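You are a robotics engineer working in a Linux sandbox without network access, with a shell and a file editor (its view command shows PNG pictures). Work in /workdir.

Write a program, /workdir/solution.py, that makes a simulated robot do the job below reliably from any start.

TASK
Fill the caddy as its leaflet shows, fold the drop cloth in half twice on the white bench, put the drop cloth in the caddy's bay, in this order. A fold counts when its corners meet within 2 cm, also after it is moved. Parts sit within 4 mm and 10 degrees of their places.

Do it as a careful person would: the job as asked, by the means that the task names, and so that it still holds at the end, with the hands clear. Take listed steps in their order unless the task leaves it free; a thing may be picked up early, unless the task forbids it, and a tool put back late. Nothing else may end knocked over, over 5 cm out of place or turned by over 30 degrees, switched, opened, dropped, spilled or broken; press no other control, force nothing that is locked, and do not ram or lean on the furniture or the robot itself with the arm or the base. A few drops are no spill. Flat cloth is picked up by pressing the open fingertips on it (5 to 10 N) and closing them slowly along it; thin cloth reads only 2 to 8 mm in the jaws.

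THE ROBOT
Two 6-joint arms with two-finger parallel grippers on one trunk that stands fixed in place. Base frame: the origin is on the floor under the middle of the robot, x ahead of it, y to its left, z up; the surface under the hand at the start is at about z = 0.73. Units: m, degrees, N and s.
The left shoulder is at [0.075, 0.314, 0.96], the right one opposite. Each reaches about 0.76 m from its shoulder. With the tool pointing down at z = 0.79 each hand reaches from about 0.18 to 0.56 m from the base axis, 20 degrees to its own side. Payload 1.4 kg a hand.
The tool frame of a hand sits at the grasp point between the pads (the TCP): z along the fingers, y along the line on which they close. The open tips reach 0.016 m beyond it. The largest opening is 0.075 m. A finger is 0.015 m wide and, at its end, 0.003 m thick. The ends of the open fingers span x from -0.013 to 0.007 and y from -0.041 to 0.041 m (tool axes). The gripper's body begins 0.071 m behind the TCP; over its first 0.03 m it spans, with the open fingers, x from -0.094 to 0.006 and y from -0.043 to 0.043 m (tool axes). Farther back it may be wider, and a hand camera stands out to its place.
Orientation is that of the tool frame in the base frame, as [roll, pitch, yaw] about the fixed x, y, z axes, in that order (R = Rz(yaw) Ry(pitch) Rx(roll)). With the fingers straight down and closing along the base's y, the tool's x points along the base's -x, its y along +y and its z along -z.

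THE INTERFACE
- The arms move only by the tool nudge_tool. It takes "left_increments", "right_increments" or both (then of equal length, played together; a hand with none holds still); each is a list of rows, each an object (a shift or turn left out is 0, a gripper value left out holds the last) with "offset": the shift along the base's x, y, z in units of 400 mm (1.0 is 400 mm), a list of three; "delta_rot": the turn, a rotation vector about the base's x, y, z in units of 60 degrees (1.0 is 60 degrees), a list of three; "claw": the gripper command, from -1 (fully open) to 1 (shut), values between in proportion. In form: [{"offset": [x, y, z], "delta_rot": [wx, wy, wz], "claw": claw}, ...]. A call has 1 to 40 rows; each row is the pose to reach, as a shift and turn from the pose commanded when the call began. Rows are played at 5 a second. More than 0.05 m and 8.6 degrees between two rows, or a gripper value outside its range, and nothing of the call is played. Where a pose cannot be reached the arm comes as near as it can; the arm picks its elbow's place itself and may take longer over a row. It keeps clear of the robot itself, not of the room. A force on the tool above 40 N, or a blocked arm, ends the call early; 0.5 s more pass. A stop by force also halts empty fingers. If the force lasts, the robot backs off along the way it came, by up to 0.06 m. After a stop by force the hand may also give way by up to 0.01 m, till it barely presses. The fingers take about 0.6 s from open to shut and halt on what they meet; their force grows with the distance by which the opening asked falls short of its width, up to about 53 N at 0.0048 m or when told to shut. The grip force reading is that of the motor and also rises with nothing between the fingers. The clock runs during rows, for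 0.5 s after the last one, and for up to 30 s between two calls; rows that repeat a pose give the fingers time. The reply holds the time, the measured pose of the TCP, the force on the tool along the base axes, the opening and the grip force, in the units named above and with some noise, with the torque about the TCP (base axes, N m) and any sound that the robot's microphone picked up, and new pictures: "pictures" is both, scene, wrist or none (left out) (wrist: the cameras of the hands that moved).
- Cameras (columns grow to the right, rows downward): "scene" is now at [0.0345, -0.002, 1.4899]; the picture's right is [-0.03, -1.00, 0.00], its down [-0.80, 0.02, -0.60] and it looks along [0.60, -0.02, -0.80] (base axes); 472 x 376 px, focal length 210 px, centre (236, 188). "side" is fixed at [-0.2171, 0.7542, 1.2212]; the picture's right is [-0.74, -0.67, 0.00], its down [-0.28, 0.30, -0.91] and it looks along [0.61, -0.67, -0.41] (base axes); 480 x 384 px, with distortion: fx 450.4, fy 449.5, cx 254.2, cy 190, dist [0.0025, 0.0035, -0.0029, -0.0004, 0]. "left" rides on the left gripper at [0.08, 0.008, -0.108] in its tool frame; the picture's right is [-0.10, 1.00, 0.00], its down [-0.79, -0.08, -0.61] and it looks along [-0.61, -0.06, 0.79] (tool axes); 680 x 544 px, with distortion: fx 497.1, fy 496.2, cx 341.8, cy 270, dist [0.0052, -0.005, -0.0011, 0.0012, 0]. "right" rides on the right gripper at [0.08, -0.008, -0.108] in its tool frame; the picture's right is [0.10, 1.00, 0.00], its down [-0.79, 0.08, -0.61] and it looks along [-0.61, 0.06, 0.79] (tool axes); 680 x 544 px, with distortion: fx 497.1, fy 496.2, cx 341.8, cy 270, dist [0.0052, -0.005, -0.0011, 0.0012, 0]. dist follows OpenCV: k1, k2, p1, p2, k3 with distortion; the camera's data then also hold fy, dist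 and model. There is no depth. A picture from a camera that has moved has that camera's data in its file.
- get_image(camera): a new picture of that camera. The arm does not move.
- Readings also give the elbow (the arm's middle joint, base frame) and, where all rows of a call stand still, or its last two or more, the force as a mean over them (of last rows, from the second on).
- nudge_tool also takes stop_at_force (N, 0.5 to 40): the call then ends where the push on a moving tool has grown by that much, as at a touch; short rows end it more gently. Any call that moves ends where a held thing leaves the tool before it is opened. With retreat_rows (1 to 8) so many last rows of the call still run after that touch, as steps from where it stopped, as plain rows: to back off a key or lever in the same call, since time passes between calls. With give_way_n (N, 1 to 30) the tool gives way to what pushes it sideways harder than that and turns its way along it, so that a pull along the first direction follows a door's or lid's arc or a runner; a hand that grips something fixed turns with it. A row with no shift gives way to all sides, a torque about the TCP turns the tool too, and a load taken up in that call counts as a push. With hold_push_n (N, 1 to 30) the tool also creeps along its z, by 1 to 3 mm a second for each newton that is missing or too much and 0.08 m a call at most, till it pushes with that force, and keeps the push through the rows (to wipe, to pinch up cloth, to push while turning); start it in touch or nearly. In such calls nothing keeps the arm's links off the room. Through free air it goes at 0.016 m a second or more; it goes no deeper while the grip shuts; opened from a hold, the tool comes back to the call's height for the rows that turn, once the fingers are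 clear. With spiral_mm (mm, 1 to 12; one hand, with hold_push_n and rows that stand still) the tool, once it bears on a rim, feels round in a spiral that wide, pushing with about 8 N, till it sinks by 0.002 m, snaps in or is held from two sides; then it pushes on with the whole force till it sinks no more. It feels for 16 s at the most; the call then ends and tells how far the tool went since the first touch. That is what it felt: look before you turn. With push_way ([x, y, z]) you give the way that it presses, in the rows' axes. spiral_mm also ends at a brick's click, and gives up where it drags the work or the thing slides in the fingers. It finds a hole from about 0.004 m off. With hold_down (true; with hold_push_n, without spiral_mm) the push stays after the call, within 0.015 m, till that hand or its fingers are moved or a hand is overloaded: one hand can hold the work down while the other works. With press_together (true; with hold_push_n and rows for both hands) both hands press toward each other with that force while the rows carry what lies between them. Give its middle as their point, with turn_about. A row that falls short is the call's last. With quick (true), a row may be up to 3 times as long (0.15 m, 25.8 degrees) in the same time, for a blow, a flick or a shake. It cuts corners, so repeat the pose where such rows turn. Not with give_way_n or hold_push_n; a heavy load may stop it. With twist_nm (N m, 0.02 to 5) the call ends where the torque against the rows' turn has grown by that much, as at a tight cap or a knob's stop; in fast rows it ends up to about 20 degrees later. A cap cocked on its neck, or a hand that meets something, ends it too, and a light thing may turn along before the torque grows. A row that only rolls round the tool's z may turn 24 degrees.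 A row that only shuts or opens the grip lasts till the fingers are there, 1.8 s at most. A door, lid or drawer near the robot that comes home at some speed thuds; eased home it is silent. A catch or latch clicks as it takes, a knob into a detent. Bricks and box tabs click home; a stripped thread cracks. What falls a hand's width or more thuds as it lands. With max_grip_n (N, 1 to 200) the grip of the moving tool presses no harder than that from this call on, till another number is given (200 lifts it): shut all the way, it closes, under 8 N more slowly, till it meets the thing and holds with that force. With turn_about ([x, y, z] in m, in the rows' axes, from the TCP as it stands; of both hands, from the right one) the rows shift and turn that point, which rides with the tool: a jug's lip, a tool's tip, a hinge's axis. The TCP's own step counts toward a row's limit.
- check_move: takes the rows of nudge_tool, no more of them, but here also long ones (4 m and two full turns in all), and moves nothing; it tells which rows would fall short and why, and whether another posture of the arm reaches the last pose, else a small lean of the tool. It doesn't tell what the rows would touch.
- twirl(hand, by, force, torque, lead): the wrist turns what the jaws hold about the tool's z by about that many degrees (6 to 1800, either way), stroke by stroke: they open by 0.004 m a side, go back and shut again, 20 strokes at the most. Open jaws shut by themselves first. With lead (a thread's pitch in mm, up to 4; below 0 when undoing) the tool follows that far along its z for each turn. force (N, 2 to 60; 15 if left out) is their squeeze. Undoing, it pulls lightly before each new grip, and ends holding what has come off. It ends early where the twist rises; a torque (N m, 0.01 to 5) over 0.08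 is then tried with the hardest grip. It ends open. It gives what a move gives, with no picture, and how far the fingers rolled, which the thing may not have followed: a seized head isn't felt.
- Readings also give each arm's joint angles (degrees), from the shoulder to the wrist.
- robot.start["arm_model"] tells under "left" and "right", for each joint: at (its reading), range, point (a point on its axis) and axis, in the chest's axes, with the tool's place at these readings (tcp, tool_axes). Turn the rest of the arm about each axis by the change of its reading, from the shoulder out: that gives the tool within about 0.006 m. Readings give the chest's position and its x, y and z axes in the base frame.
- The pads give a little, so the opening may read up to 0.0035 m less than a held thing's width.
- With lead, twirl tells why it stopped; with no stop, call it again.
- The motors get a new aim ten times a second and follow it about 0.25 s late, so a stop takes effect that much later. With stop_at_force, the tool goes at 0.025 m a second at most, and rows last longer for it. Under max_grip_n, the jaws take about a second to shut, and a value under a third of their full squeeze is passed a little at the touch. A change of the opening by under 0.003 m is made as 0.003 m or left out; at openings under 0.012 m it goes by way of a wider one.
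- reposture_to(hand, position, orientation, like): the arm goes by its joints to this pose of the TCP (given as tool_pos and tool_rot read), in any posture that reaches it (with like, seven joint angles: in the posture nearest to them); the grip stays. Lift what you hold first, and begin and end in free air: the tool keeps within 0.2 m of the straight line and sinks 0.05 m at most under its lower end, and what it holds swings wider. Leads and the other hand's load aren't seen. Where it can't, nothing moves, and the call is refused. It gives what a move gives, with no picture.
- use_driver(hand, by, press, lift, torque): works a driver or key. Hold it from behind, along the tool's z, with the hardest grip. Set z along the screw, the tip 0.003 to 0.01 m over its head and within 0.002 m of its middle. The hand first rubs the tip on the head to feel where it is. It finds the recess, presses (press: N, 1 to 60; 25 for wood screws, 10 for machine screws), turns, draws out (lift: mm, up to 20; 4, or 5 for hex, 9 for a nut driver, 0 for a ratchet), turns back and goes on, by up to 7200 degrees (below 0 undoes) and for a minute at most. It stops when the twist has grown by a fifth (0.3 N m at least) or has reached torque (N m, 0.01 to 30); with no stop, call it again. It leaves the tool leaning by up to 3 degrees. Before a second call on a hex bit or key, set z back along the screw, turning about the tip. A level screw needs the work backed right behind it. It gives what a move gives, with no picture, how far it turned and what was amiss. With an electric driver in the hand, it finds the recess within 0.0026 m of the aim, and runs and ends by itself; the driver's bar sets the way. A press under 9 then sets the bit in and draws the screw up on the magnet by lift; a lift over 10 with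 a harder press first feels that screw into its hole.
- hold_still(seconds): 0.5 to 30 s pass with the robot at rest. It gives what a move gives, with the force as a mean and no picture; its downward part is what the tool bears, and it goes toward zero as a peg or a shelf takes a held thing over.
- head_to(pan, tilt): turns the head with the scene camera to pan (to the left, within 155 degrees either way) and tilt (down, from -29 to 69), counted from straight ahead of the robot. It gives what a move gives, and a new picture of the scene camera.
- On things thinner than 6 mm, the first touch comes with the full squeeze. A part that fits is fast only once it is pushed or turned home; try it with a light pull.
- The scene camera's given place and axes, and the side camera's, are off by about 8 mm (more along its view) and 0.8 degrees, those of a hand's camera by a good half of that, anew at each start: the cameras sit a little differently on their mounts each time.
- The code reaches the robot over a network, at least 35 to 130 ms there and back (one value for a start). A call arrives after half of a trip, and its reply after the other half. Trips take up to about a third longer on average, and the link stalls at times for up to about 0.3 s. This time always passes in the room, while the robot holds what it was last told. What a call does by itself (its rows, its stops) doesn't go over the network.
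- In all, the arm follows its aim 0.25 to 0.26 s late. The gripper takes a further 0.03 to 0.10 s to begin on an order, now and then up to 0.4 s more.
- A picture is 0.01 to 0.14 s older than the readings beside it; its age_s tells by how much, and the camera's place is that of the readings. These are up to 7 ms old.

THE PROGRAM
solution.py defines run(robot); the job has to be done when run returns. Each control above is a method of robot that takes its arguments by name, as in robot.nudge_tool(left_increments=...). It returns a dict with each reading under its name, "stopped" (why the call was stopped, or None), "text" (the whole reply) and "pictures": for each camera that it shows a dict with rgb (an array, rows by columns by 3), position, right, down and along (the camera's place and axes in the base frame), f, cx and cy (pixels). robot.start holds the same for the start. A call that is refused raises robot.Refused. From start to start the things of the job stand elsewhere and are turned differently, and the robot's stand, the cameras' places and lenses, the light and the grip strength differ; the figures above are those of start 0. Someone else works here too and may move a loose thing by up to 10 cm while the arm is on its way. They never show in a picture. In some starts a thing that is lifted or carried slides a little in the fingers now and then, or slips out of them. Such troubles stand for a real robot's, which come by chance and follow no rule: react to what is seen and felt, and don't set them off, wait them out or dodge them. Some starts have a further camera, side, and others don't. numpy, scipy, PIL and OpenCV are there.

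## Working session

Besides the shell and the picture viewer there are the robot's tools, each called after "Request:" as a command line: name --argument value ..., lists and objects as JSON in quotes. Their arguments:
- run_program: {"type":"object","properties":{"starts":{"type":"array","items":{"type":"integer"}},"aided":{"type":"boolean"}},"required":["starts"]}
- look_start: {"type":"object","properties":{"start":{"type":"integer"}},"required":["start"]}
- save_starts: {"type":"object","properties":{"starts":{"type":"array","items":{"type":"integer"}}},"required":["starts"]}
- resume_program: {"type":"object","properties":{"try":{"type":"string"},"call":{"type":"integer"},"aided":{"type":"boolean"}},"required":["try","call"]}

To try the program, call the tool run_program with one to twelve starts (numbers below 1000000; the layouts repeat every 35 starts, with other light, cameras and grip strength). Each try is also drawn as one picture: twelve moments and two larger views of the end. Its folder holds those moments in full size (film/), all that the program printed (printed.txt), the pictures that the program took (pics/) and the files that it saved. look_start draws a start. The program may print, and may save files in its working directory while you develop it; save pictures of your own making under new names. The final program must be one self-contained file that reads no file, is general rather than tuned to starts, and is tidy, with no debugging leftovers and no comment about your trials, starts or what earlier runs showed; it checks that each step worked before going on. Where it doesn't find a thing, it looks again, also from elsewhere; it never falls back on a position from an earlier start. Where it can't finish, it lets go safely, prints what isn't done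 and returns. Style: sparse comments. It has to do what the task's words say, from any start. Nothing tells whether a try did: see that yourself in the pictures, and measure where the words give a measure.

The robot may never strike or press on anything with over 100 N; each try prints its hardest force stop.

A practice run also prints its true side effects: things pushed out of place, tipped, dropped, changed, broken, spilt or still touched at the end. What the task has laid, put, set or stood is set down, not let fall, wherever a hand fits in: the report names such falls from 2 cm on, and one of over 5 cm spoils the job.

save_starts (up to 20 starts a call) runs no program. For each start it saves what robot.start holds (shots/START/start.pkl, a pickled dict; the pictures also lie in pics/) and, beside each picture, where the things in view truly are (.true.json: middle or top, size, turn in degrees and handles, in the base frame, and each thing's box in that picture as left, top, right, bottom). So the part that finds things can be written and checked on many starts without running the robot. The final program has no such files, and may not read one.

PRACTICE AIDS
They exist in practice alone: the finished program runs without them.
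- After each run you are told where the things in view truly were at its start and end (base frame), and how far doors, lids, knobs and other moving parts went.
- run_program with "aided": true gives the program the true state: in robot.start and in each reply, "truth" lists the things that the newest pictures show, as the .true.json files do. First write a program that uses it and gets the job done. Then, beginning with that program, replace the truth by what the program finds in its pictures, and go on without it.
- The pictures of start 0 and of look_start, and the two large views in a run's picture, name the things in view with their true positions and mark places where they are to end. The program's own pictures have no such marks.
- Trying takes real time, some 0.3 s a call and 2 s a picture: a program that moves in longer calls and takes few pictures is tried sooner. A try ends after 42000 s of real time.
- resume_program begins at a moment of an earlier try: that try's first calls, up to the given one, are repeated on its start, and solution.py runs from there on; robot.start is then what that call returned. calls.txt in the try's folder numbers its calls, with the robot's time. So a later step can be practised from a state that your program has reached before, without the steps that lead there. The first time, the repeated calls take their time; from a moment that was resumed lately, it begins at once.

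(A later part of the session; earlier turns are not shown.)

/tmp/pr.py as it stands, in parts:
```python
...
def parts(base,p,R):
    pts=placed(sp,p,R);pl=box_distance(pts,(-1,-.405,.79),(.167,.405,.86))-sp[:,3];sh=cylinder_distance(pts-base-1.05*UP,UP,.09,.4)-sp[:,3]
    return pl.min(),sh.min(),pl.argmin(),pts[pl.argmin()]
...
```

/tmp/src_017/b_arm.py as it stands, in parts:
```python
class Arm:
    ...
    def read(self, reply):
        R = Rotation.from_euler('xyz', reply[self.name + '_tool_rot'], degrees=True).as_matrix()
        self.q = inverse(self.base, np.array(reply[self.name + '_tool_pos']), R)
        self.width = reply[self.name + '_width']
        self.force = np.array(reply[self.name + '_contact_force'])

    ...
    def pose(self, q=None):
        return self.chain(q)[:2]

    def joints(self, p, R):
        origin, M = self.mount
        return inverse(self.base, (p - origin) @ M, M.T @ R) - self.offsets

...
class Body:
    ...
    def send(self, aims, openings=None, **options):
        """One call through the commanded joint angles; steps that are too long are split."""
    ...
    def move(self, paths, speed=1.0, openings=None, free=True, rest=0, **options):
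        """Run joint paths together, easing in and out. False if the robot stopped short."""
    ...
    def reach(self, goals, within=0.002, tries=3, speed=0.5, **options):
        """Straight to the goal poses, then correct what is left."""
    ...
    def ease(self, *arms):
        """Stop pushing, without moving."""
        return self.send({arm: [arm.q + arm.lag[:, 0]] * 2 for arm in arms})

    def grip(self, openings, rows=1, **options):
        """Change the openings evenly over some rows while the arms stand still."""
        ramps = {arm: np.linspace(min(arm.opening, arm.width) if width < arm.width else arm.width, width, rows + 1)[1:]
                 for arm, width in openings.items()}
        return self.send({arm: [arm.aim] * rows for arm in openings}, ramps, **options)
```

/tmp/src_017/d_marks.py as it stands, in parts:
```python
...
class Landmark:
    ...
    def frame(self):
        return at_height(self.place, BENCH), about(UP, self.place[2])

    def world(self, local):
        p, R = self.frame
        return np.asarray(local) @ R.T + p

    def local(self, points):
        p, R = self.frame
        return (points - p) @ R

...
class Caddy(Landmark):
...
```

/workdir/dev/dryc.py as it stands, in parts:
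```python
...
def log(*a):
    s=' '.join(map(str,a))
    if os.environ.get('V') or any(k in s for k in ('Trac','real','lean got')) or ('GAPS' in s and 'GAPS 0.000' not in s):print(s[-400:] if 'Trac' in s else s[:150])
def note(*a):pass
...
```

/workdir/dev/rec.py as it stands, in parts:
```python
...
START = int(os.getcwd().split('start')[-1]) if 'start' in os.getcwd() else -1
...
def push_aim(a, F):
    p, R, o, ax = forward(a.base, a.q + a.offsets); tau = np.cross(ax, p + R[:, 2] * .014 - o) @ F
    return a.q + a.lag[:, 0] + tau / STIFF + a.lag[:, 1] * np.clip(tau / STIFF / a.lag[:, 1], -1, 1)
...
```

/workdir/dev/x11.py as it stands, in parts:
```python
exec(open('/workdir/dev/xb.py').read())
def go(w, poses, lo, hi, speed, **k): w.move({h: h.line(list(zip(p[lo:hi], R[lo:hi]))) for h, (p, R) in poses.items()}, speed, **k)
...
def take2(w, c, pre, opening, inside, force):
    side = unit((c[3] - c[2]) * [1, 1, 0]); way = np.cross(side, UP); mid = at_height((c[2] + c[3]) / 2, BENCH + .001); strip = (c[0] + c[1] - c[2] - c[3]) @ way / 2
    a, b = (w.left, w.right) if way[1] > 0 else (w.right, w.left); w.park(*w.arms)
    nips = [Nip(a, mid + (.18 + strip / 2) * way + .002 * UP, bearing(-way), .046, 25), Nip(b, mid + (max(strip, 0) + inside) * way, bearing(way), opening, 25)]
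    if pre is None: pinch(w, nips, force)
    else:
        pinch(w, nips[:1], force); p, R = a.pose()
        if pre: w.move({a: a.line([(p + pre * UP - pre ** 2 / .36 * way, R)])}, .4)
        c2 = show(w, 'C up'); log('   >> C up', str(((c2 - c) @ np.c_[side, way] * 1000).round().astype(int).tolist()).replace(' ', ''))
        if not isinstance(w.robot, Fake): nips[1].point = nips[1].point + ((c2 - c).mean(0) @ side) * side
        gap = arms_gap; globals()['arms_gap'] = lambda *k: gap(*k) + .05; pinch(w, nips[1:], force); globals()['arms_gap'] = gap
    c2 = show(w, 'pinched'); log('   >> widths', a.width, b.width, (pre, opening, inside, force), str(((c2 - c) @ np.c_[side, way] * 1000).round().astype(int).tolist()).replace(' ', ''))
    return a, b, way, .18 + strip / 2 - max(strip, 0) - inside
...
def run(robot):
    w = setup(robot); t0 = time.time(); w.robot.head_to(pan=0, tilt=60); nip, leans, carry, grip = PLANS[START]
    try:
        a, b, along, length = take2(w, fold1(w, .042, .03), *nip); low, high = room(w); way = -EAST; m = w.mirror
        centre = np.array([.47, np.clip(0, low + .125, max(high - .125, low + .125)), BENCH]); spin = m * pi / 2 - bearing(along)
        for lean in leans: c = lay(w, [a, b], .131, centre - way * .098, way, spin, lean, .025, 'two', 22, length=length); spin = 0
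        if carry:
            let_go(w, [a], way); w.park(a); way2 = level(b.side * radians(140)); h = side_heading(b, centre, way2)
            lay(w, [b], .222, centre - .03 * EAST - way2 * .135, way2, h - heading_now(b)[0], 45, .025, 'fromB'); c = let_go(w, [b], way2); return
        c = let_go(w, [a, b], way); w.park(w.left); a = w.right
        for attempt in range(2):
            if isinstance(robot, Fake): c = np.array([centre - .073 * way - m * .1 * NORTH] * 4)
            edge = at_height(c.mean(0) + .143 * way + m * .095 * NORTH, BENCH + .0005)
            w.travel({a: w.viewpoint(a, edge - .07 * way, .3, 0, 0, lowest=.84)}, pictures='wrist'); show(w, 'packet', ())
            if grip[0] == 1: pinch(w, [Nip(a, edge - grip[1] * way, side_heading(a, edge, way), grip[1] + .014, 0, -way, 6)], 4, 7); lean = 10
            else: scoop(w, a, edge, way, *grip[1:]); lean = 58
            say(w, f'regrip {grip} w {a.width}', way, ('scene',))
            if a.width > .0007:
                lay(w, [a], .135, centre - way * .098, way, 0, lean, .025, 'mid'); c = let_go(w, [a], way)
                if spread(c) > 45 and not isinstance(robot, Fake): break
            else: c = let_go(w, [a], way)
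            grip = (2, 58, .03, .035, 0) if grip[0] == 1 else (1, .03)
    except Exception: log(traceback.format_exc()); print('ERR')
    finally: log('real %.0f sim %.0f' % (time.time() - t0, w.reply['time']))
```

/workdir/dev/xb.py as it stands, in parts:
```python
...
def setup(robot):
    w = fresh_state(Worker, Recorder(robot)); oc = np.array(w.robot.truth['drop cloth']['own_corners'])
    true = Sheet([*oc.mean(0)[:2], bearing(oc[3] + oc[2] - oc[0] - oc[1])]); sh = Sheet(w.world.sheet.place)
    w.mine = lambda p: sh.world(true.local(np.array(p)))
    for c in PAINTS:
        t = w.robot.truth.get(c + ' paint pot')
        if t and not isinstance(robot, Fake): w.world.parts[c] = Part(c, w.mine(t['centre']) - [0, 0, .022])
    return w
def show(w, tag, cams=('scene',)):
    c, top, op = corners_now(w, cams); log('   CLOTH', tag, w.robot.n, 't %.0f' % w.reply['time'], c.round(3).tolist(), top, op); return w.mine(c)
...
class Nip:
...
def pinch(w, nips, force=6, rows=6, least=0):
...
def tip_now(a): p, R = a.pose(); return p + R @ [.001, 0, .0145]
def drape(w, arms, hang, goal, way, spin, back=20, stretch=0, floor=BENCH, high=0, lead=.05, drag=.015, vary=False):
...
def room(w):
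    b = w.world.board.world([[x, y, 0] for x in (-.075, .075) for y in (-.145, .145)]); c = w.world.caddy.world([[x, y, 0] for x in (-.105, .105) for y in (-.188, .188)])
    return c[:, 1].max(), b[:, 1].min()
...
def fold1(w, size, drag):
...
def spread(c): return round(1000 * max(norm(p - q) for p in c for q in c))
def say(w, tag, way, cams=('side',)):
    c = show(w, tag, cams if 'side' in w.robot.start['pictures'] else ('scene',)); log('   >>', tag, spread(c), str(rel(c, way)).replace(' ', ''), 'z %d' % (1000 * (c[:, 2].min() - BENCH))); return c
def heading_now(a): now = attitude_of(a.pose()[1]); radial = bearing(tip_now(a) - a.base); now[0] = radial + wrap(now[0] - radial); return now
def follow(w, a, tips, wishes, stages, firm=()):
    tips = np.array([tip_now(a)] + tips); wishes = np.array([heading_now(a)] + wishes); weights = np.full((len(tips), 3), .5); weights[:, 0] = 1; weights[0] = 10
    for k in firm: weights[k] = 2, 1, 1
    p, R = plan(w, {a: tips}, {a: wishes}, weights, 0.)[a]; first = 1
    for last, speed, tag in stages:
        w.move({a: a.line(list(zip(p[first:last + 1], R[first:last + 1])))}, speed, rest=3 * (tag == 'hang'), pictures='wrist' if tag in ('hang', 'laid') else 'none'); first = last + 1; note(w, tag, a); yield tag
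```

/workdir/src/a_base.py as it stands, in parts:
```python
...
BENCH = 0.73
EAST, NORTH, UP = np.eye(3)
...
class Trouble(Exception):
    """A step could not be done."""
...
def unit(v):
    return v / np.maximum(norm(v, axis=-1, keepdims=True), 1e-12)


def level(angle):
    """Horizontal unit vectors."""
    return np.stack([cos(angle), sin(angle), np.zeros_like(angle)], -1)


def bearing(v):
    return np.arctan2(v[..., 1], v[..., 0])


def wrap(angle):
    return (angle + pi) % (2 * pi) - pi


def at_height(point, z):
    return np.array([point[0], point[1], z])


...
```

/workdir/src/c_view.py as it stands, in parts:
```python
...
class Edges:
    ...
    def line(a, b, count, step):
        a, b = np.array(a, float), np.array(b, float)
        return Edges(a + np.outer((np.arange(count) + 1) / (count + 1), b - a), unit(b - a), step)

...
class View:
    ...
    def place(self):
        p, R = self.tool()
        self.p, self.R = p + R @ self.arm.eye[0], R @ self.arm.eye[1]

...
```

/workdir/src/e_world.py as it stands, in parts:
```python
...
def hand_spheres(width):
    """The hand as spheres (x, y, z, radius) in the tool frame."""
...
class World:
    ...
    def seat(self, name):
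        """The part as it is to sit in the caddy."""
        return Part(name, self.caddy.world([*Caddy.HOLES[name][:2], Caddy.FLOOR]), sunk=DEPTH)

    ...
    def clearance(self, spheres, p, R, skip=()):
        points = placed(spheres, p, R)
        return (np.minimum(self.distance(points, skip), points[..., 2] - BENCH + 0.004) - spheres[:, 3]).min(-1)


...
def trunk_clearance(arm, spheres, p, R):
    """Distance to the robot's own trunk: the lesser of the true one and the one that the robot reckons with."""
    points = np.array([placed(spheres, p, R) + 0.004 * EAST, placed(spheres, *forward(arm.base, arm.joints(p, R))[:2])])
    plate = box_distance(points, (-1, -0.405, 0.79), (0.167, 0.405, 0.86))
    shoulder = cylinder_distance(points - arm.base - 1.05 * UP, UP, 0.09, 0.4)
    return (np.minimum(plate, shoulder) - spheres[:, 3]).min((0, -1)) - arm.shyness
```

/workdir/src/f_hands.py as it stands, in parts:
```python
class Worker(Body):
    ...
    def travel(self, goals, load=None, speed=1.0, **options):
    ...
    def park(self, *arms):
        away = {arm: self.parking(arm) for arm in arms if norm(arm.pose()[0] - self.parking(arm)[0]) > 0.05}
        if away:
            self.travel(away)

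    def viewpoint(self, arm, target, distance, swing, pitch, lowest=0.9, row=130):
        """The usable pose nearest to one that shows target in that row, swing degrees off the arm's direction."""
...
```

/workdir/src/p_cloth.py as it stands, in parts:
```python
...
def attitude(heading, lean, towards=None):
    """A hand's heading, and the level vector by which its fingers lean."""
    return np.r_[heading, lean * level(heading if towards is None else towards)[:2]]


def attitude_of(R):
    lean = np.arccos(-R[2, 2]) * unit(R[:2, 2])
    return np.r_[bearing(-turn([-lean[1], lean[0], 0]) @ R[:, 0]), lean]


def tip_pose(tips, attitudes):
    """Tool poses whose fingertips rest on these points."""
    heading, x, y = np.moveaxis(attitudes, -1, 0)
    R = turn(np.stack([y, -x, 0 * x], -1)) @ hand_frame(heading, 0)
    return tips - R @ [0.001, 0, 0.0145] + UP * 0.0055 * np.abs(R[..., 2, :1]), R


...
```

View /tmp/s.png

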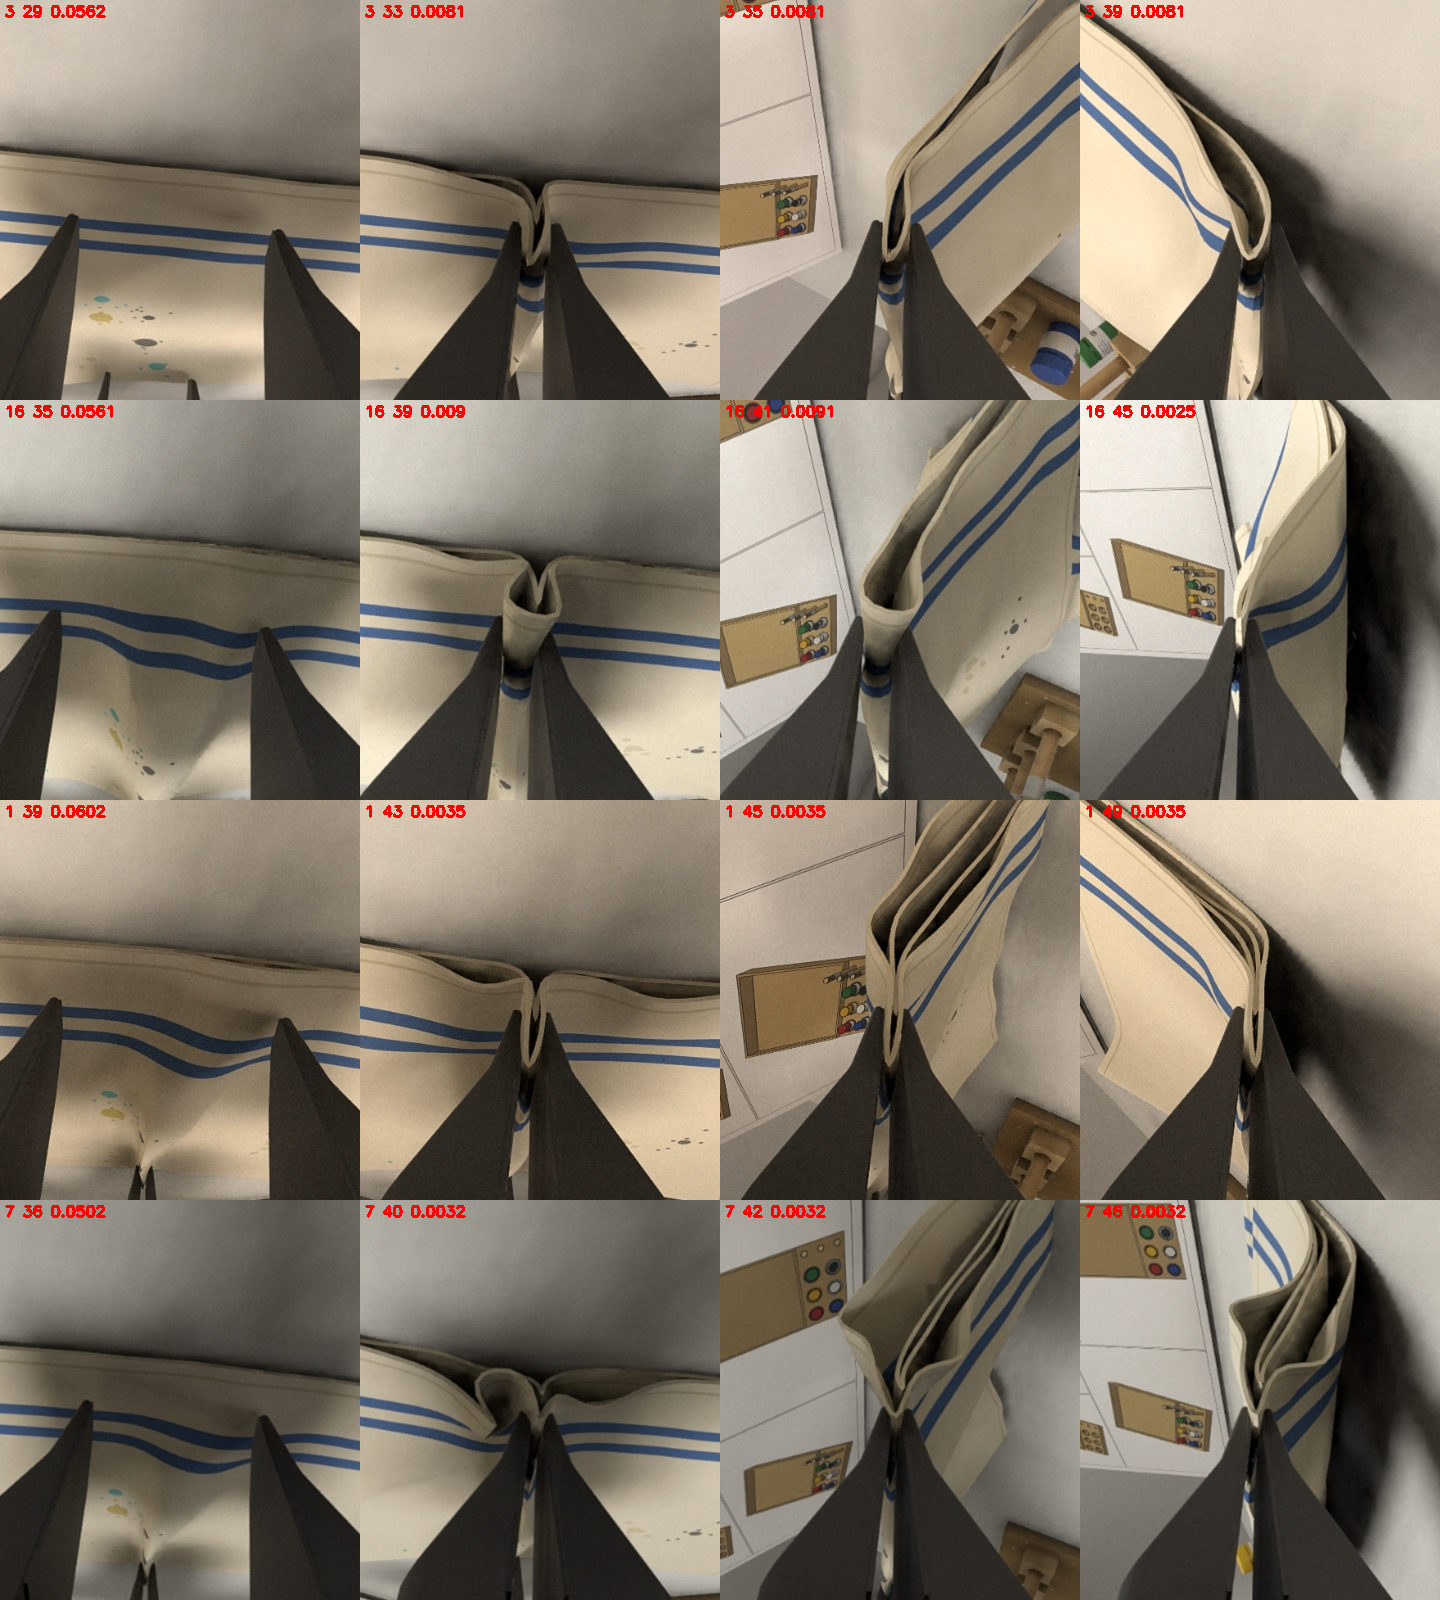

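```bash
cd /workdir && cat src/e_world.py src/f_hands.py; cat dev/dc.sh dev/dryc.py
```

```text
# ----------------------------------------------------------- room to move

DEPTH = 0.018


class Part:
    """A paint pot (named by its colour) or a brush (numbered), maybe sunk in a hole."""

    def __init__(self, name, foot, axis=UP, sunk=0):
        self.name, self.foot, self.axis = name, np.array(foot, float), np.array(axis, float)
        self.is_pot, self.sunk = name in PAINTS, sunk
        self.radius, self.length = (0.015, 0.044) if self.is_pot else (0.007, 0.098)

    def __str__(self):
        return f'the {self.name} pot' if self.is_pot else f'brush {self.name + 1}'

    @property
    def upright(self):
        return self.axis[2] > 0.8

    @property
    def middle(self):
        return self.along(self.length / 2)

    def along(self, distance):
        return self.foot + np.multiply.outer(distance, self.axis)

    def moved(self, p, R):
        return Part(self.name, R @ self.foot + p, R @ self.axis, self.sunk)

    def seen_from(self, p, R):
        return Part(self.name, (self.foot - p) @ R, self.axis @ R, self.sunk)

    def reversed(self):
        return Part(self.name, self.along(self.length), -self.axis)

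    def levelled(self):
        """Exactly standing or lying, if it nearly is."""
        axis = unit(self.axis * ([0, 0, 1] if abs(self.axis[2]) > 0.99 else [1, 1, 0] if abs(self.axis[2]) < 0.1 else 1))
        return Part(self.name, self.middle - axis * self.length / 2, axis, self.sunk)

    def distance(self, points):
        return cylinder_distance(points - self.middle, self.axis, self.radius, self.length)

    def spheres(self):
        centres = self.along(np.linspace(self.radius, self.length - self.radius, int(self.length / self.radius)))
        return np.c_[centres, np.full(len(centres), 1.1 * self.radius)]


def outside(*excesses):
    return np.sqrt(sum(np.maximum(e, 0) ** 2 for e in excesses)) + np.minimum(reduce(np.maximum, excesses), 0)


def box_distance(points, low, high):
    return outside(*(np.maximum(a - x, x - b) for x, a, b in zip(np.moveaxis(points, -1, 0), low, high)))


def cylinder_distance(offsets, axis, radius, length):
    axial = offsets @ axis
    radial = np.sqrt(np.abs(np.einsum('...i,...i', offsets, offsets) - axial ** 2))
    return outside(radial - radius, np.abs(axial) - length / 2)


@cache
def hand_spheres(width):
    """The hand as spheres (x, y, z, radius) in the tool frame."""
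    spheres = [(80, 0, -108, 24), (45, 0, -125, 14), (-44, 0, -120, 34), (-44, 0, -165, 42)]
    spheres += [(x, y, -86, 17) for x in (-79, -55, -31, -8) for y in (-42, -14, 14, 42)]
    for z, front, thick in ((15, -5, 3), (8, -10, 4.5), (0, -17, 5.5), (-8, -24, 7), (-17, -32, 9), (-28, -42, 14),
                            (-40, -53, 19), (-52, -66, 24), (-64, -82, 24)):
        pad = [(x, 0) for x in np.linspace(front, 6.5, 2 + int(-front / 11))]
        back = [(6.5, thick), (front / 2, 0.7 * thick), (front, 0.3 * thick)]
        spheres += [(x, side * (500 * width + y), z, 0.5) for x, y in pad + back for side in (1, -1)]
    return np.array(spheres) / 1000


def placed(spheres, p, R):
    return spheres[:, :3] @ R.mT + p[..., None, :]


class World:
    """What is known about the bench."""

    def __init__(self, caddy, board, sheet, arms=()):
        self.arms = arms
        self.caddy, self.board, self.sheet = self.landmarks = caddy, board, sheet
        self.parts = {i: self.brush_at_home(i) for i in range(3)}
        self.done = set()

    def brush_at_home(self, i):
        return Part(i, self.board.world([0.052 * (i - 1), 0.105, Board.TOP]), sunk=DEPTH)

    def seat(self, name):
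        """The part as it is to sit in the caddy."""
        return Part(name, self.caddy.world([*Caddy.HOLES[name][:2], Caddy.FLOOR]), sunk=DEPTH)

    def regions(self, points):
        """Which points lie over the bench, the cloth, the board and the caddy."""
        sheet, board, caddy = (mark.local(points)[..., :2] for mark in (self.sheet, self.board, self.caddy))
        bench = (np.abs(points[..., 0] - self.sheet.place[0]) < 0.27) & (np.abs(points[..., 1] + 0.1) < 0.7)
        return bench, *((np.abs(at) < half).all(-1) for at, half in ((sheet, Sheet.HALF), (board, (0.075, 0.145)), (caddy, (0.105, 0.188))))

    def floor(self, points):
        bench, sheet, board, caddy = self.regions(points)
        block = caddy & (self.caddy.local(points)[..., 1] < -0.078)
        return BENCH + np.select([block, caddy, board, sheet, bench], [Caddy.TOP, Caddy.FLOOR, Board.TOP, 0.001, 0], np.nan)

    def albedo(self, points):
        """The colour of the ground as a multiple of the bench's."""
        bench, sheet, board, caddy = (region[..., None] for region in self.regions(points))
        bench = bench & (points[..., 1:2] < self.board.place[1] + 0.15)
        return np.select([caddy, board, sheet, bench], np.array(
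            [(0.8, 0.69, 0.53), (0.77, 0.63, 0.44), (1.22, 1.19, 1.11), (1, 1, 1)]), np.nan)

    def distance(self, points, skip=()):
        """From points to the nearest thing other than the bench top; exact up to some centimetres."""
        def near(centre, radius):
            return box_distance(centre, low, high) < radius + 0.07

        flat = points.reshape(-1, 3).T.copy()
        low, high = flat.min(1, initial=9), flat.max(1, initial=-9)
        sheet = self.sheet.local(points)
        gaps = [np.maximum(0.82 * (Sheet.HALF[0] + 0.02 + 0.7 * sheet[..., 2] - sheet[..., 0]), np.abs(sheet[..., 1] + 0.03) - 0.27)]
        if near(self.caddy.frame[0], 0.215):
            at = self.caddy.local(points)
            gaps += [np.maximum(box_distance(at, (-0.105, -0.078, -1), (0.105, 0.188, Caddy.RIM)),
                                -box_distance(at, (-0.1, -0.073, Caddy.FLOOR), (0.1, 0.183, 1))),
                     box_distance(at, (-0.105, -0.188, -1), (0.105, -0.078, Caddy.TOP))]
        if near(self.board.frame[0], 0.165):
            at = self.board.local(points)
            gaps += [box_distance(at, (-0.075, -0.145, -1), (0.075, 0.145, Board.TOP)),
                     box_distance(at, (-0.067, 0.09, -1), (0.067, 0.12, 0.03))]
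        gaps += [part.distance(points) for name, part in self.parts.items() if name not in skip and near(part.middle, 0.03)]
        return reduce(np.minimum, gaps)

    def clearance(self, spheres, p, R, skip=()):
        points = placed(spheres, p, R)
        return (np.minimum(self.distance(points, skip), points[..., 2] - BENCH + 0.004) - spheres[:, 3]).min(-1)


def arm_spheres(posture, width):
    """Centres and radii of spheres that cover an arm, for one or many postures."""
    p, R, (_, shoulder, elbow, knuckle, wrist, _), axes = posture
    knob = elbow + 0.06 * unit(np.cross(knuckle - elbow, axes[2]))
    links = [(a + t * (b - a), r) for a, b, r in ((shoulder, elbow, 0.04), (knob, knuckle, 0.035)) for t in (0.2, 0.4, 0.6, 0.8)]
    links += [(elbow, 0.055), (knob, 0.048), (knuckle, 0.045), (wrist, 0.04), (wrist + 0.06 * axes[4], 0.038)]
    hand = hand_spheres(width)
    hand = hand[(hand[:, 3] > 0.01) | (np.arange(len(hand)) % 7 == 0)]
    centres = np.concatenate([np.stack([centre for centre, _ in links], -2), placed(hand, p, R)], -2)
    return centres, np.r_[[r for _, r in links], hand[:, 3]]


def arms_gap(postures, width):
    """Room between the arms: the lesser of the true one and the one that the robot reckons with."""
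    gaps = []
    for true in (0, 1):
        (a, ra), (b, rb) = (arm_spheres(arm.chain(q) if true else forward(arm.base, q), width) for arm, q in postures.items())
        squares = (a * a).sum(-1)[..., None] + (b * b).sum(-1)[..., None, :] - 2 * a @ b.mT
        gaps.append((np.sqrt(np.abs(squares)) - ra[:, None] - rb).min((-1, -2)))
    return np.minimum(*gaps)


def trunk_clearance(arm, spheres, p, R):
    """Distance to the robot's own trunk: the lesser of the true one and the one that the robot reckons with."""
    points = np.array([placed(spheres, p, R) + 0.004 * EAST, placed(spheres, *forward(arm.base, arm.joints(p, R))[:2])])
    plate = box_distance(points, (-1, -0.405, 0.79), (0.167, 0.405, 0.86))
    shoulder = cylinder_distance(points - arm.base - 1.05 * UP, UP, 0.09, 0.4)
    return (np.minimum(plate, shoulder) - spheres[:, 3]).min((0, -1)) - arm.shyness


class Worker(Body):
    """Moves about the bench and looks at it."""

    def __init__(self, robot):
        super().__init__(robot)
        self.world = None

    def picture(self, arm):
        """What the arm's camera shows now."""
        pictures = self.reply.get('pictures') or {}
        if arm.name not in pictures:
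            pictures = self.robot.get_image(camera=arm.name)['pictures']
        return View(pictures[arm.name], arm).hide_gripper()

    def parking(self, arm):
        out = radians(72) * arm.side
        return at_height(arm.base + 0.33 * level(out), 0.98), hand_frame(out, 0.1)

    def route(self, arm, pose, load=None, start=None):
        """The lowest joint path to the pose that keeps clear of everything."""
        spheres = hand_spheres(max(arm.opening, arm.width))
        spheres = spheres if load is None else np.vstack([spheres, load.spheres()])
        skip = () if load is None else (load.name,)
        start = arm.q if start is None else start
        ends = arm.pose(start), pose
        best = -1, None
        for z in np.arange(min(ends[0][0][2], pose[0][2]), 1.02, 0.025):
            over = [arm.raised(p, R, z) for p, R in ends]
            try:
                rise = arm.line(over[:1], start)
                across = arm.arc(over[1], rise[-1])
                path = np.vstack([rise, across, arm.line([pose], across[-1])])
            except Trouble:
                continue
            p, R = arm.pose(path)
            wanted = np.minimum(0.02, 0.25 * np.minimum(norm(p - p[0], axis=1), norm(p - p[-1], axis=1)))
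            margins = self.world.clearance(spheres, p, R, skip) - wanted, 4 * (trunk_clearance(arm, spheres, p, R) - 0.4 * wanted)
            margin = min(m.min() - min(0, m[0], m[-1]) for m in margins)
            best = max(best, (margin, path), key=lambda option: option[0])
            if margin >= -0.001:
                break
        if best[0] < -0.015:
            raise Trouble(f'no free way for the {arm.name} hand')
        return best[1]

    def travel(self, goals, load=None, speed=1.0, **options):
        paths = {arm: self.route(arm, pose, load) for arm, pose in goals.items()}
        for idle in set(self.arms) - set(goals):
            if arms_gap({**paths, idle: idle.q}, OPEN).min() < 0.06:
                self.move({idle: self.route(idle, self.parking(idle))})
        self.move(paths, speed, **options)
        for arm, (p, _) in goals.items():
            if norm(arm.pose()[0] - p) > 0.03:
                raise Blocked(f'the {arm.name} hand was stopped on its way')

    def park(self, *arms):
        away = {arm: self.parking(arm) for arm in arms if norm(arm.pose()[0] - self.parking(arm)[0]) > 0.05}
        if away:
            self.travel(away)

    def viewpoint(self, arm, target, distance, swing, pitch, lowest=0.9, row=130):
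        """The usable pose nearest to one that shows target in that row, swing degrees off the arm's direction."""
        swings, pitches, distances = (a.ravel() for a in np.meshgrid(
            np.arange(-60, 61, 15), np.arange(-25, 46, 10), np.arange(-0.09, 0.16, 0.03)))
        R = hand_frame(bearing(target - arm.base) + radians(swing + swings), radians(pitches))
        ray = R @ arm.eye[1] @ unit(np.array([0, (row - 270) / 497, 1]))
        p = target - ray * (distance + distances)[:, None] - R @ arm.eye[0]
        cost = np.abs(swings) / 30 + np.abs(pitches - pitch) / 20 + np.abs(distances) / 0.05
        cost += 100 * ((arm.slack(p, R) < 0.08) | (p[:, 2] < lowest) | (trunk_clearance(arm, hand_spheres(OPEN), p, R) < 0.02))
        cost += 100 * (self.world.clearance(hand_spheres(OPEN), p, R) < 0.03) + 100 * (np.abs(bearing(p - arm.base)) > 1.6)
        best = cost.argmin()
        return (p[best], R[best]) if cost[best] < 100 else None

    def overview(self):
        """Rough places of caddy, board and cloth from the head camera."""
        self.move({arm: arm.arc(self.parking(arm)) for arm in self.arms}, openings={arm: OPEN for arm in self.arms})
        for pan, tilt in ((0, 56), (-12, 50), (12, 62)):
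            view = View(self.call('head_to', pan=pan, tilt=tilt)['pictures']['scene'])
            found = [find_landmark(Caddy([0.47, -0.35, 0]), view, radians(np.arange(0, 360, 6))),
                     find_landmark(Board([0.42, 0.28, 0]), view, radians(np.arange(-180, 0, 6))),
                     find_landmark(Sheet([0.45, 0.05, 0]), view, radians(np.arange(-24, 25, 4)))]
            if min(share for _, share in found) > 0.35:
                return World(*(mark for mark, _ in found), self.arms)
        raise Trouble('caddy, board and cloth were not all found')

    def look_down(self):
        """Pictures of the landmarks from high up and from many sides, with the postures."""
        world = self.world
        holes, board, sheet = world.caddy.world([0, -0.12, 0.02]), world.board.frame[0], world.sheet
        wishes = {self.left: [(board + [-0.06, 0, 0], 0.42, 0, -15), (board + [-0.14, 0.02, 0], 0.36, 10, -25),
                              (board + [0.03, 0.03, 0], 0.36, 50, -5), (board + [0.17, 0.02, 0], 0.36, 0, -15),
                              (board + [0.13, 0, 0], 0.32, -50, 5), (board + [0.1, -0.03, 0], 0.3, 30, 25),
                              (sheet.world([0.08, 0.05, 0]), 0.34, 0, 25), (sheet.world([-0.13, 0.12, 0]), 0.33, -30, 5)],
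                  self.right: [(holes, 0.36, 0, -5), (holes, 0.26, -45, 5), (holes, 0.22, 0, 35), (holes, 0.24, 45, 15),
                               (sheet.world([-0.1, -0.08, 0]), 0.33, 20, 5), (sheet.world([0.1, -0.08, 0]), 0.32, -20, 25),
                               (holes, 0.2, 15, -15), (world.caddy.frame[0], 0.36, -15, 15)]}
        shots = {arm: [] for arm in self.arms}
        for pair in zip(*wishes.values()):
            goals = {arm: self.viewpoint(arm, *wish) or self.parking(arm) for arm, wish in zip(wishes, pair)}
            if goals[self.left][0][1] - goals[self.right][0][1] < 0.25:
                goals[self.right] = self.parking(self.right)
            self.move({arm: arm.arc(pose) for arm, pose in goals.items()}, rest=1, pictures='wrist')
            for arm in goals:
                shots[arm].append((self.reply['pictures'][arm.name], arm.q))
        return shots

    def look_across(self):
        """Low pictures from where each arm reaches over to the other's side."""
        world, views = self.world, []
        for arm, mark in ((self.right, world.board), (self.left, world.caddy)):
            for x, y, pitch, swing in ((0.3, 0.02, 0.4, 0.4), (0.35, 0.08, 0.6, 0)):
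                p = np.array([x, 0.5 * world.sheet.place[1] - 0.02 - y * arm.side, 0.875])
                heading = bearing(p - arm.base)
                heading += np.clip(wrap(bearing(mark.frame[0] - p) - heading), -swing, swing)
                with suppress(Trouble):
                    self.travel({arm: (p, hand_frame(heading, pitch))}, rest=1, pictures='wrist')
                    views.append(self.picture(arm))
        return views

    def refine(self, sightings, views):
        """Adjust all to these sightings, and then to ever closer ones in the views."""
        world = self.world
        for scale in (20, 6, 2):
            adjust(sightings, self.arms, world.landmarks, scale)
        for reach in (5, 3, 2):
            sightings = [s for view in views for s in sight(view, world.landmarks, reach)]
            adjust(sightings, self.arms, world.landmarks, reach / 4)
        world.parts = {i: world.brush_at_home(i) for i in range(3)}
        return sightings

    def survey(self):
        """Calibrate both arms on the landmarks. Gives the left hand's pictures from above."""
        world, views, sightings = self.world, [], []
        for (arm, shots), mark in zip(self.look_down().items(), (world.board, world.caddy)):
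            if not calibrate_eye(arm, [picture for picture, _ in shots]):
                raise Trouble(f'the {arm.name} camera does not show its fingers')
            own = [View(picture, arm, q).hide_gripper() for picture, q in shots]
            if calibrate_arm(arm, own, mark) < 150:
                raise Trouble(f'the {arm.name} camera does not show its landmark')
            sheet = sweep(world.sheet, own, 0.04, 0.004, radians(np.arange(-4, 5)), 4)[0][1]
            sightings += [s for view in own for s in sight(view, [mark])]
            sightings += [(view, world.sheet, *rest) for view in own for _, _, *rest in sight(view, [sheet], 5)]
            views += own
        sightings = self.refine(sightings, views)
        low = [view for view in self.look_across() if lock_on(view, world.landmarks, 35)]
        log('low views', len(low))  #D
        self.refine(sightings + [s for view in low for s in sight(view, world.landmarks)], views + low)
        return [view for view in views if view.arm is self.left]
#!/bin/bash
# dc.sh driver : dry run of a cloth driver on ten starts
cd /workdir; export OMP_NUM_THREADS=1
timeout 550 python dev/dryc.py $1 ${A:-1 2 3 5 6} > /tmp/a.txt 2>&1 & timeout 550 python dev/dryc.py $1 ${B:-7 9 12 13 16} > /tmp/b.txt 2>&1; wait
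cat /tmp/a.txt /tmp/b.txt | sed 's/K moved.*//' | grep -v "GAPS 0.00[0-3]" | grep -v '^ *File\|^ *[~^]\|^Trace\|^$' | tr -s ' ' | tr '\n' ';' | sed 's/--/\n--/g; s/>> lean got//g'
# dry run of a cloth driver with an ideal robot: dryc.py driver start...
exec(open('/workdir/dev/lib.py').read());exec(open('/workdir/dev/fake.py').read());exec(open('/workdir/dev/rec.py').read())
class Recorder:
    def __new__(c,r):return r
exec(open(f'/workdir/dev/{sys.argv[1]}.py').read())
Arm.learn=lambda *a:None
def log(*a):
    s=' '.join(map(str,a))
    if os.environ.get('V') or any(k in s for k in ('Trac','real','lean got')) or ('GAPS' in s and 'GAPS 0.000' not in s):print(s[-400:] if 'Trac' in s else s[:150])
def note(*a):pass
for START in map(int,sys.argv[2:]):
    print('--',START);run(Fake(START))
```

```bash
cd /workdir
cat > dev/x12.py <<'E'
exec(open('/workdir/dev/xb.py').read())
def take2(w, c, pre, opening, inside, force):
    side = unit((c[3] - c[2]) * [1, 1, 0]); way = np.cross(side, UP); mid = at_height((c[2] + c[3]) / 2, BENCH + .001); strip = (c[0] + c[1] - c[2] - c[3]) @ way / 2
    a, b = (w.left, w.right) if way[1] > 0 else (w.right, w.left); w.park(*w.arms); fmt = lambda c2: str(((c2 - c) @ np.c_[side, way] * 1000).round().astype(int).tolist()).replace(' ', '')
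    pinch(w, [Nip(a, mid + (.18 + strip / 2) * way + .002 * UP, bearing(-way), .042, 25)], force); p, R = a.pose()
    if pre: w.move({a: a.line([(p + pre * UP - pre ** 2 / .36 * way, R)])}, .4)
    c2 = show(w, 'C up')
    if not isinstance(w.robot, Fake): mid = mid + (c2 - c).mean(0) * [1, 1, 0]
    gap = arms_gap; globals()['arms_gap'] = lambda *k: gap(*k) + .05
    for attempt in range(3):
        nip = Nip(b, mid + (max(strip, 0) + inside) * way, bearing(way), opening + .012 * attempt, 20); pinch(w, [nip], force); w.robot.hold_still(seconds=.5); w.grip({b: 0}, pictures='wrist')
        log('   >> widths', a.width, b.width, (pre, nip.opening, inside, force), fmt(show(w, 'pinched')))
        if .0027 < b.width < .006 or isinstance(w.robot, Fake) or attempt == 2: break
        w.grip({b: .03}, 2); w.move({b: b.line([(b.pose()[0] + .04 * UP, b.pose()[1])])}, .4, pictures='wrist')
    globals()['arms_gap'] = gap
    return a, b, way
def fold2(w, c, *nip):
    a, b, way = take2(w, c, *nip); low, high = room(w); m = w.mirror
    C = np.array([max(.40, w.world.sheet.place[0] - .08), max(low + .135, min(low + .21, high - .125, .02)), BENCH]); e = level(m * radians(-10))
    drape(w, [a, b], .136, C + e * .06, e, m * radians(80) - bearing(way), lead=.04, drag=.02)
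    c = say(w, 'FOLD2', e); n = level(m * radians(80)); w.park(w.left)
    if isinstance(w.robot, Fake): c = np.array([C - .073 * e - .1 * n] * 4)
    return c, e, n
def gather(w, a, c, e, n, bite, inset, h, force, share, squeeze):
    K = at_height(c.mean(0), BENCH); K = K + e * ((c - K) @ e).min(); opening = bite + .008; start = K - .008 * e + inset * n
    radial = bearing(K - a.base); heading = min((radial + wrap(bearing(e) + s * pi / 2 - radial) for s in (1, -1)), key=lambda x: abs(x - radial))
    def at(width, dz=0):
        t = np.arcsin(h / max(width, .02)); outer = start + share * (opening - width) * e
        return tip_pose(outer + width / 2 * (e * cos(t) + UP * sin(t)) + (dz + .0027 * sin(t)) * UP, attitude(heading, radians(10)) + np.r_[0, t * e[:2]])
    log('   GAPS K %.3f' % max(0, .012 - w.world.clearance(hand_spheres(opening)[hand_spheres(opening)[:, 2] < -.01], *at(opening)), .012 - trunk_clearance(a, hand_spheres(opening), *at(opening))))
    w.travel({a: at(opening, .05)}, openings={a: opening}); w.reach({a: at(opening, .018)}, tries=1); w.reach({a: at(opening, .008)}, .001, speed=.25, pictures='wrist'); note(w, 'over', a)
    w.move({a: a.line([at(opening, -.004)])}, .15, free=False); goal = push_aim(a, -force * UP); w.send({a: list(np.linspace(a.aim, goal, 4)[1:])}, max_grip_n=squeeze); note(w, 'pressed', a)
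    log('   >> pressed dz %.1f tilt %.1f' % (1000 * (a.pose()[0][2] - at(opening)[0][2]), np.degrees(attitude_of(a.pose()[1])[1:] @ e[:2] - np.arcsin(h / opening))))
    goal = push_aim(a, -force * UP + 2.5 * share * e); widths = np.linspace(opening, 0, 9)[1:]; dq = np.array([a.joints(*at(x)) for x in widths]) - a.joints(*at(opening))
    turning = (np.arange(6) > 2) & (np.abs(dq[-1]) > .03); goal = np.where(turning, a.q + a.lag[:, 0] + a.lag[:, 1] * np.sign(dq[-1]) + (goal - a.q - a.lag[:, 0]) / 2, goal)
    for part in (slice(0, 4), slice(4, 8)): w.send({a: list(goal + dq[part])}, {a: widths[part]}, pictures='wrist'); note(w, 'closing', a)
    w.send({a: list(np.linspace(a.aim, a.q + a.lag[:, 0], 3))}, {a: 0}); note(w, 'eased', a)
    c = say(w, f'gather {(bite, inset, h, force, share, squeeze)} w {a.width}', e); log('   >> corners from tip', str(((c - tip_now(a)) @ np.c_[e, n] * 1000).round().astype(int).tolist()).replace(' ', ''), 'tip went', round(1000 * ((tip_now(a) - start) @ e)))
    return heading
def held(w, a, e, n):
    p, R = a.pose(); w.move({a: a.line([(p + .07 * UP + .012 * (e + n), R)])}, .4, pictures='wrist'); c = say(w, f'lifted w {a.width}', e)
    return c[:, 2].min() > BENCH + .04 or isinstance(w.robot, Fake), (p, R)
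def free(w, a, e, tag, brush=0):
    w.grip({a: .026}, 3); p, R = a.pose(); w.move({a: a.line([(p - .008 * R[:, 2] - brush * e, R), (p - .05 * R[:, 2] - brush * e, R)])}, .3, pictures='wrist'); return say(w, tag, e)
def carry(w, a, e, n, heading, bite, inset, topple):
    cad = w.world.caddy; bay = cad.world([0, .055, Caddy.FLOOR]); long = cad.frame[1][:, 1]; arm_e, arm_n = .147 - bite, .199 - inset; hang = np.hypot(arm_e, arm_n); options = []
    hand = np.cross(e, n)[2]; s = wrap(heading - bearing(e)); off = lambda p: bearing(p - a.base); far = lambda p: norm((p - a.base)[:2])
    for flip in (1, -1):
        for k in (1, -1):
            n2 = k * long; e2 = flip * hand * np.cross(n2, UP); u = unit(arm_e * e2 + arm_n * n2); end = bay - (.0735 - bite + .008) * e2 - (.0995 - inset) * n2; begin = end + (hang - .03) * u
            h1 = off(end) + wrap(bearing(flip * (e2 + .6 * u)) + s - off(end))
            options.append((max(abs(h1 - off(end)), abs(h1 - off(begin)), .9) + .15 * (flip < 0) + 8 * max(0, far(end) - .53) + 8 * max(0, far(begin) - .52), flip, e2, u, end, begin, h1))
    cost, flip, e2, u, end, begin, h1 = min(options, key=lambda o: o[0]); log('   >> bay cost %.2f flip %d' % (cost, flip))
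    here, now = tip_now(a), heading_now(a); top = BENCH + hang + .07; over = here + .05 * (e + 2 * n) / 2.2; z0 = bay[2] + hang
    tips = [at_height(here + t * (over - here), here[2] + t * (top - here[2])) for t in (.33, .66, 1)] + [at_height(over + t * (begin - over), top + .03) for t in (.33, .66, 1)] + [at_height(begin, z0 - .005)]
    tips += [at_height(begin + t * (end - begin), z0 - .005 + f * (.012 - hang + .005)) for t, f in ((.2, .15), (.5, .45), (.8, .78), (1, 1))]
    wishes = [np.r_[now[0], t * now[1:]] for t in (.66, .33, 0)] + [np.r_[now[0] + t * (h1 - now[0]), 0, 0] for t in (.33, .66, 1, 1)] + [np.r_[h1, t * radians(topple) * e2[:2]] for t in (0, .3, .7, 1)]
    for tag in follow(w, a, tips, wishes, ((3, .5, 'hang'), (7, .5, 'over'), (11, .35, 'laid'))): say(w, tag, e2)
    c = free(w, a, e2, f'BAY topple {topple}'); log('   >> in bay', str((1000 * (cad.local(c) - [0, .055, 0])).round().astype(int).tolist()).replace(' ', ''))
    w.travel({a: w.viewpoint(a, bay, .36, 0, 0, lowest=.88)}, pictures='wrist')
G = [(.06, .012, .0045, 8, 1, 200), (.06, .012, .003, 8, 1, 15), (.06, .014, .006, 8, 1, 15), (.05, .012, .0045, 8, .5, 15), (.064, .018, .0045, 12, .5, 200), (.06, .012, .0045, 8, 0, 15)]
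PLANS = {1: ((.05, .04, .01, 8), (0, 1, 2), 0), 2: ((.05, .034, .012, 8), (1, 2, 4), 20), 3: ((.05, .044, .012, 8), (2, 3, 0), -20), 5: ((.06, .04, .014, 8), (3, 0, 5), 0),
         7: ((.04, .044, .008, 8), (4, 1, 3), 20), 8: ((.06, .036, .01, 6), (5, 2, 0), -20), 12: ((.07, .04, .01, 8), (2, 5, 1), 20), 13: ((.05, .048, .01, 8), (1, 4, 2), 0),
         15: ((.07, .032, .012, 6), (3, 2, 4), -20), 16: ((.05, .04, .012, 10), (0, 3, 1), 0)}
def run(robot):
    w = setup(robot); t0 = time.time(); w.robot.head_to(pan=0, tilt=60); nip, tries, topple = PLANS[START]; a = w.right
    for name in Caddy.HOLES: w.world.parts['seat', name] = w.world.seat(name)
    try:
        c, e, n = fold2(w, fold1(w, .042, .03), *nip); c0 = c
        for k, g in enumerate(tries):
            if spread(c) > 70: raise Trouble('too bad')
            heading = gather(w, a, c, e, n, *G[g]); ok, pose = held(w, a, e, n)
            if ok and (k or START % 2): break
            w.move({a: a.line([(pose[0] + .003 * UP, pose[1])])}, .3); c = free(w, a, e, 'FREE', 0 if ok else .055)
            if ok:
                w.reach({a: (pose[0] + .02 * UP, pose[1])}, openings={a: .04}); w.move({a: a.line([(pose[0] - .004 * UP, pose[1])])}, .2, free=False); w.grip({a: 0}, 4, pictures='wrist'); w.ease(a); ok, pose = held(w, a, e, n)
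                if ok: break
                w.move({a: a.line([(pose[0] + .003 * UP, pose[1])])}, .3); c = free(w, a, e, 'FREE', .055)
        if ok: carry(w, a, e, n, heading, *G[g][:2], topple)
    except Exception: log(traceback.format_exc()); print('ERR')
    finally: log('real %.0f sim %.0f' % (time.time() - t0, w.reply['time']))
E
sed -i "s/'lean got'))/'lean got','bay cost'))/" dev/dryc.py; A="1 2 3 5 7" B="8 12 13 15 16" dev/dc.sh x12
```

```text
-- 1; GAPS K 0.000; >> bay cost 0.90 flip 1;real 5 sim 133;
-- 2; GAPS K 0.000; >> bay cost 1.57 flip -1;ent call last):; return self.checked(np.vstack(path)); raise Trouble(f'the {self.name} hand cannot reach');Trouble: the right hand cannot reach;ERR;real 4 sim 147;
-- 3; GAPS 0.011 -1/8 -1/3 -7/8 -33/12 | 0/0 0/0 0/0 0/0; GAPS K 0.000; >> bay cost 0.90 flip 1;real 7 sim 133;
-- 5; GAPS K 0.000; >> bay cost 1.31 flip 1;real 5 sim 135;
-- 7; GAPS K 0.000; >> bay cost 0.90 flip 1;real 6 sim 134;
-- 8; GAPS 0.004 2/3 9/11 7/11 0/48 | 0/2 0/4 1/13 6/29; GAPS K 0.000; >> bay cost 0.90 flip 1;real 5 sim 152;
-- 12; GAPS K 0.000; >> bay cost 1.09 flip 1;real 8 sim 148;
-- 13; GAPS K 0.000; >> bay cost 1.28 flip -1;real 11 sim 142;
-- 15; GAPS K 0.000; >> bay cost 1.05 flip 1;real 4 sim 139;
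-- 16; GAPS K 0.000; >> bay cost 0.90 flip 1;real 7 sim 145;
```

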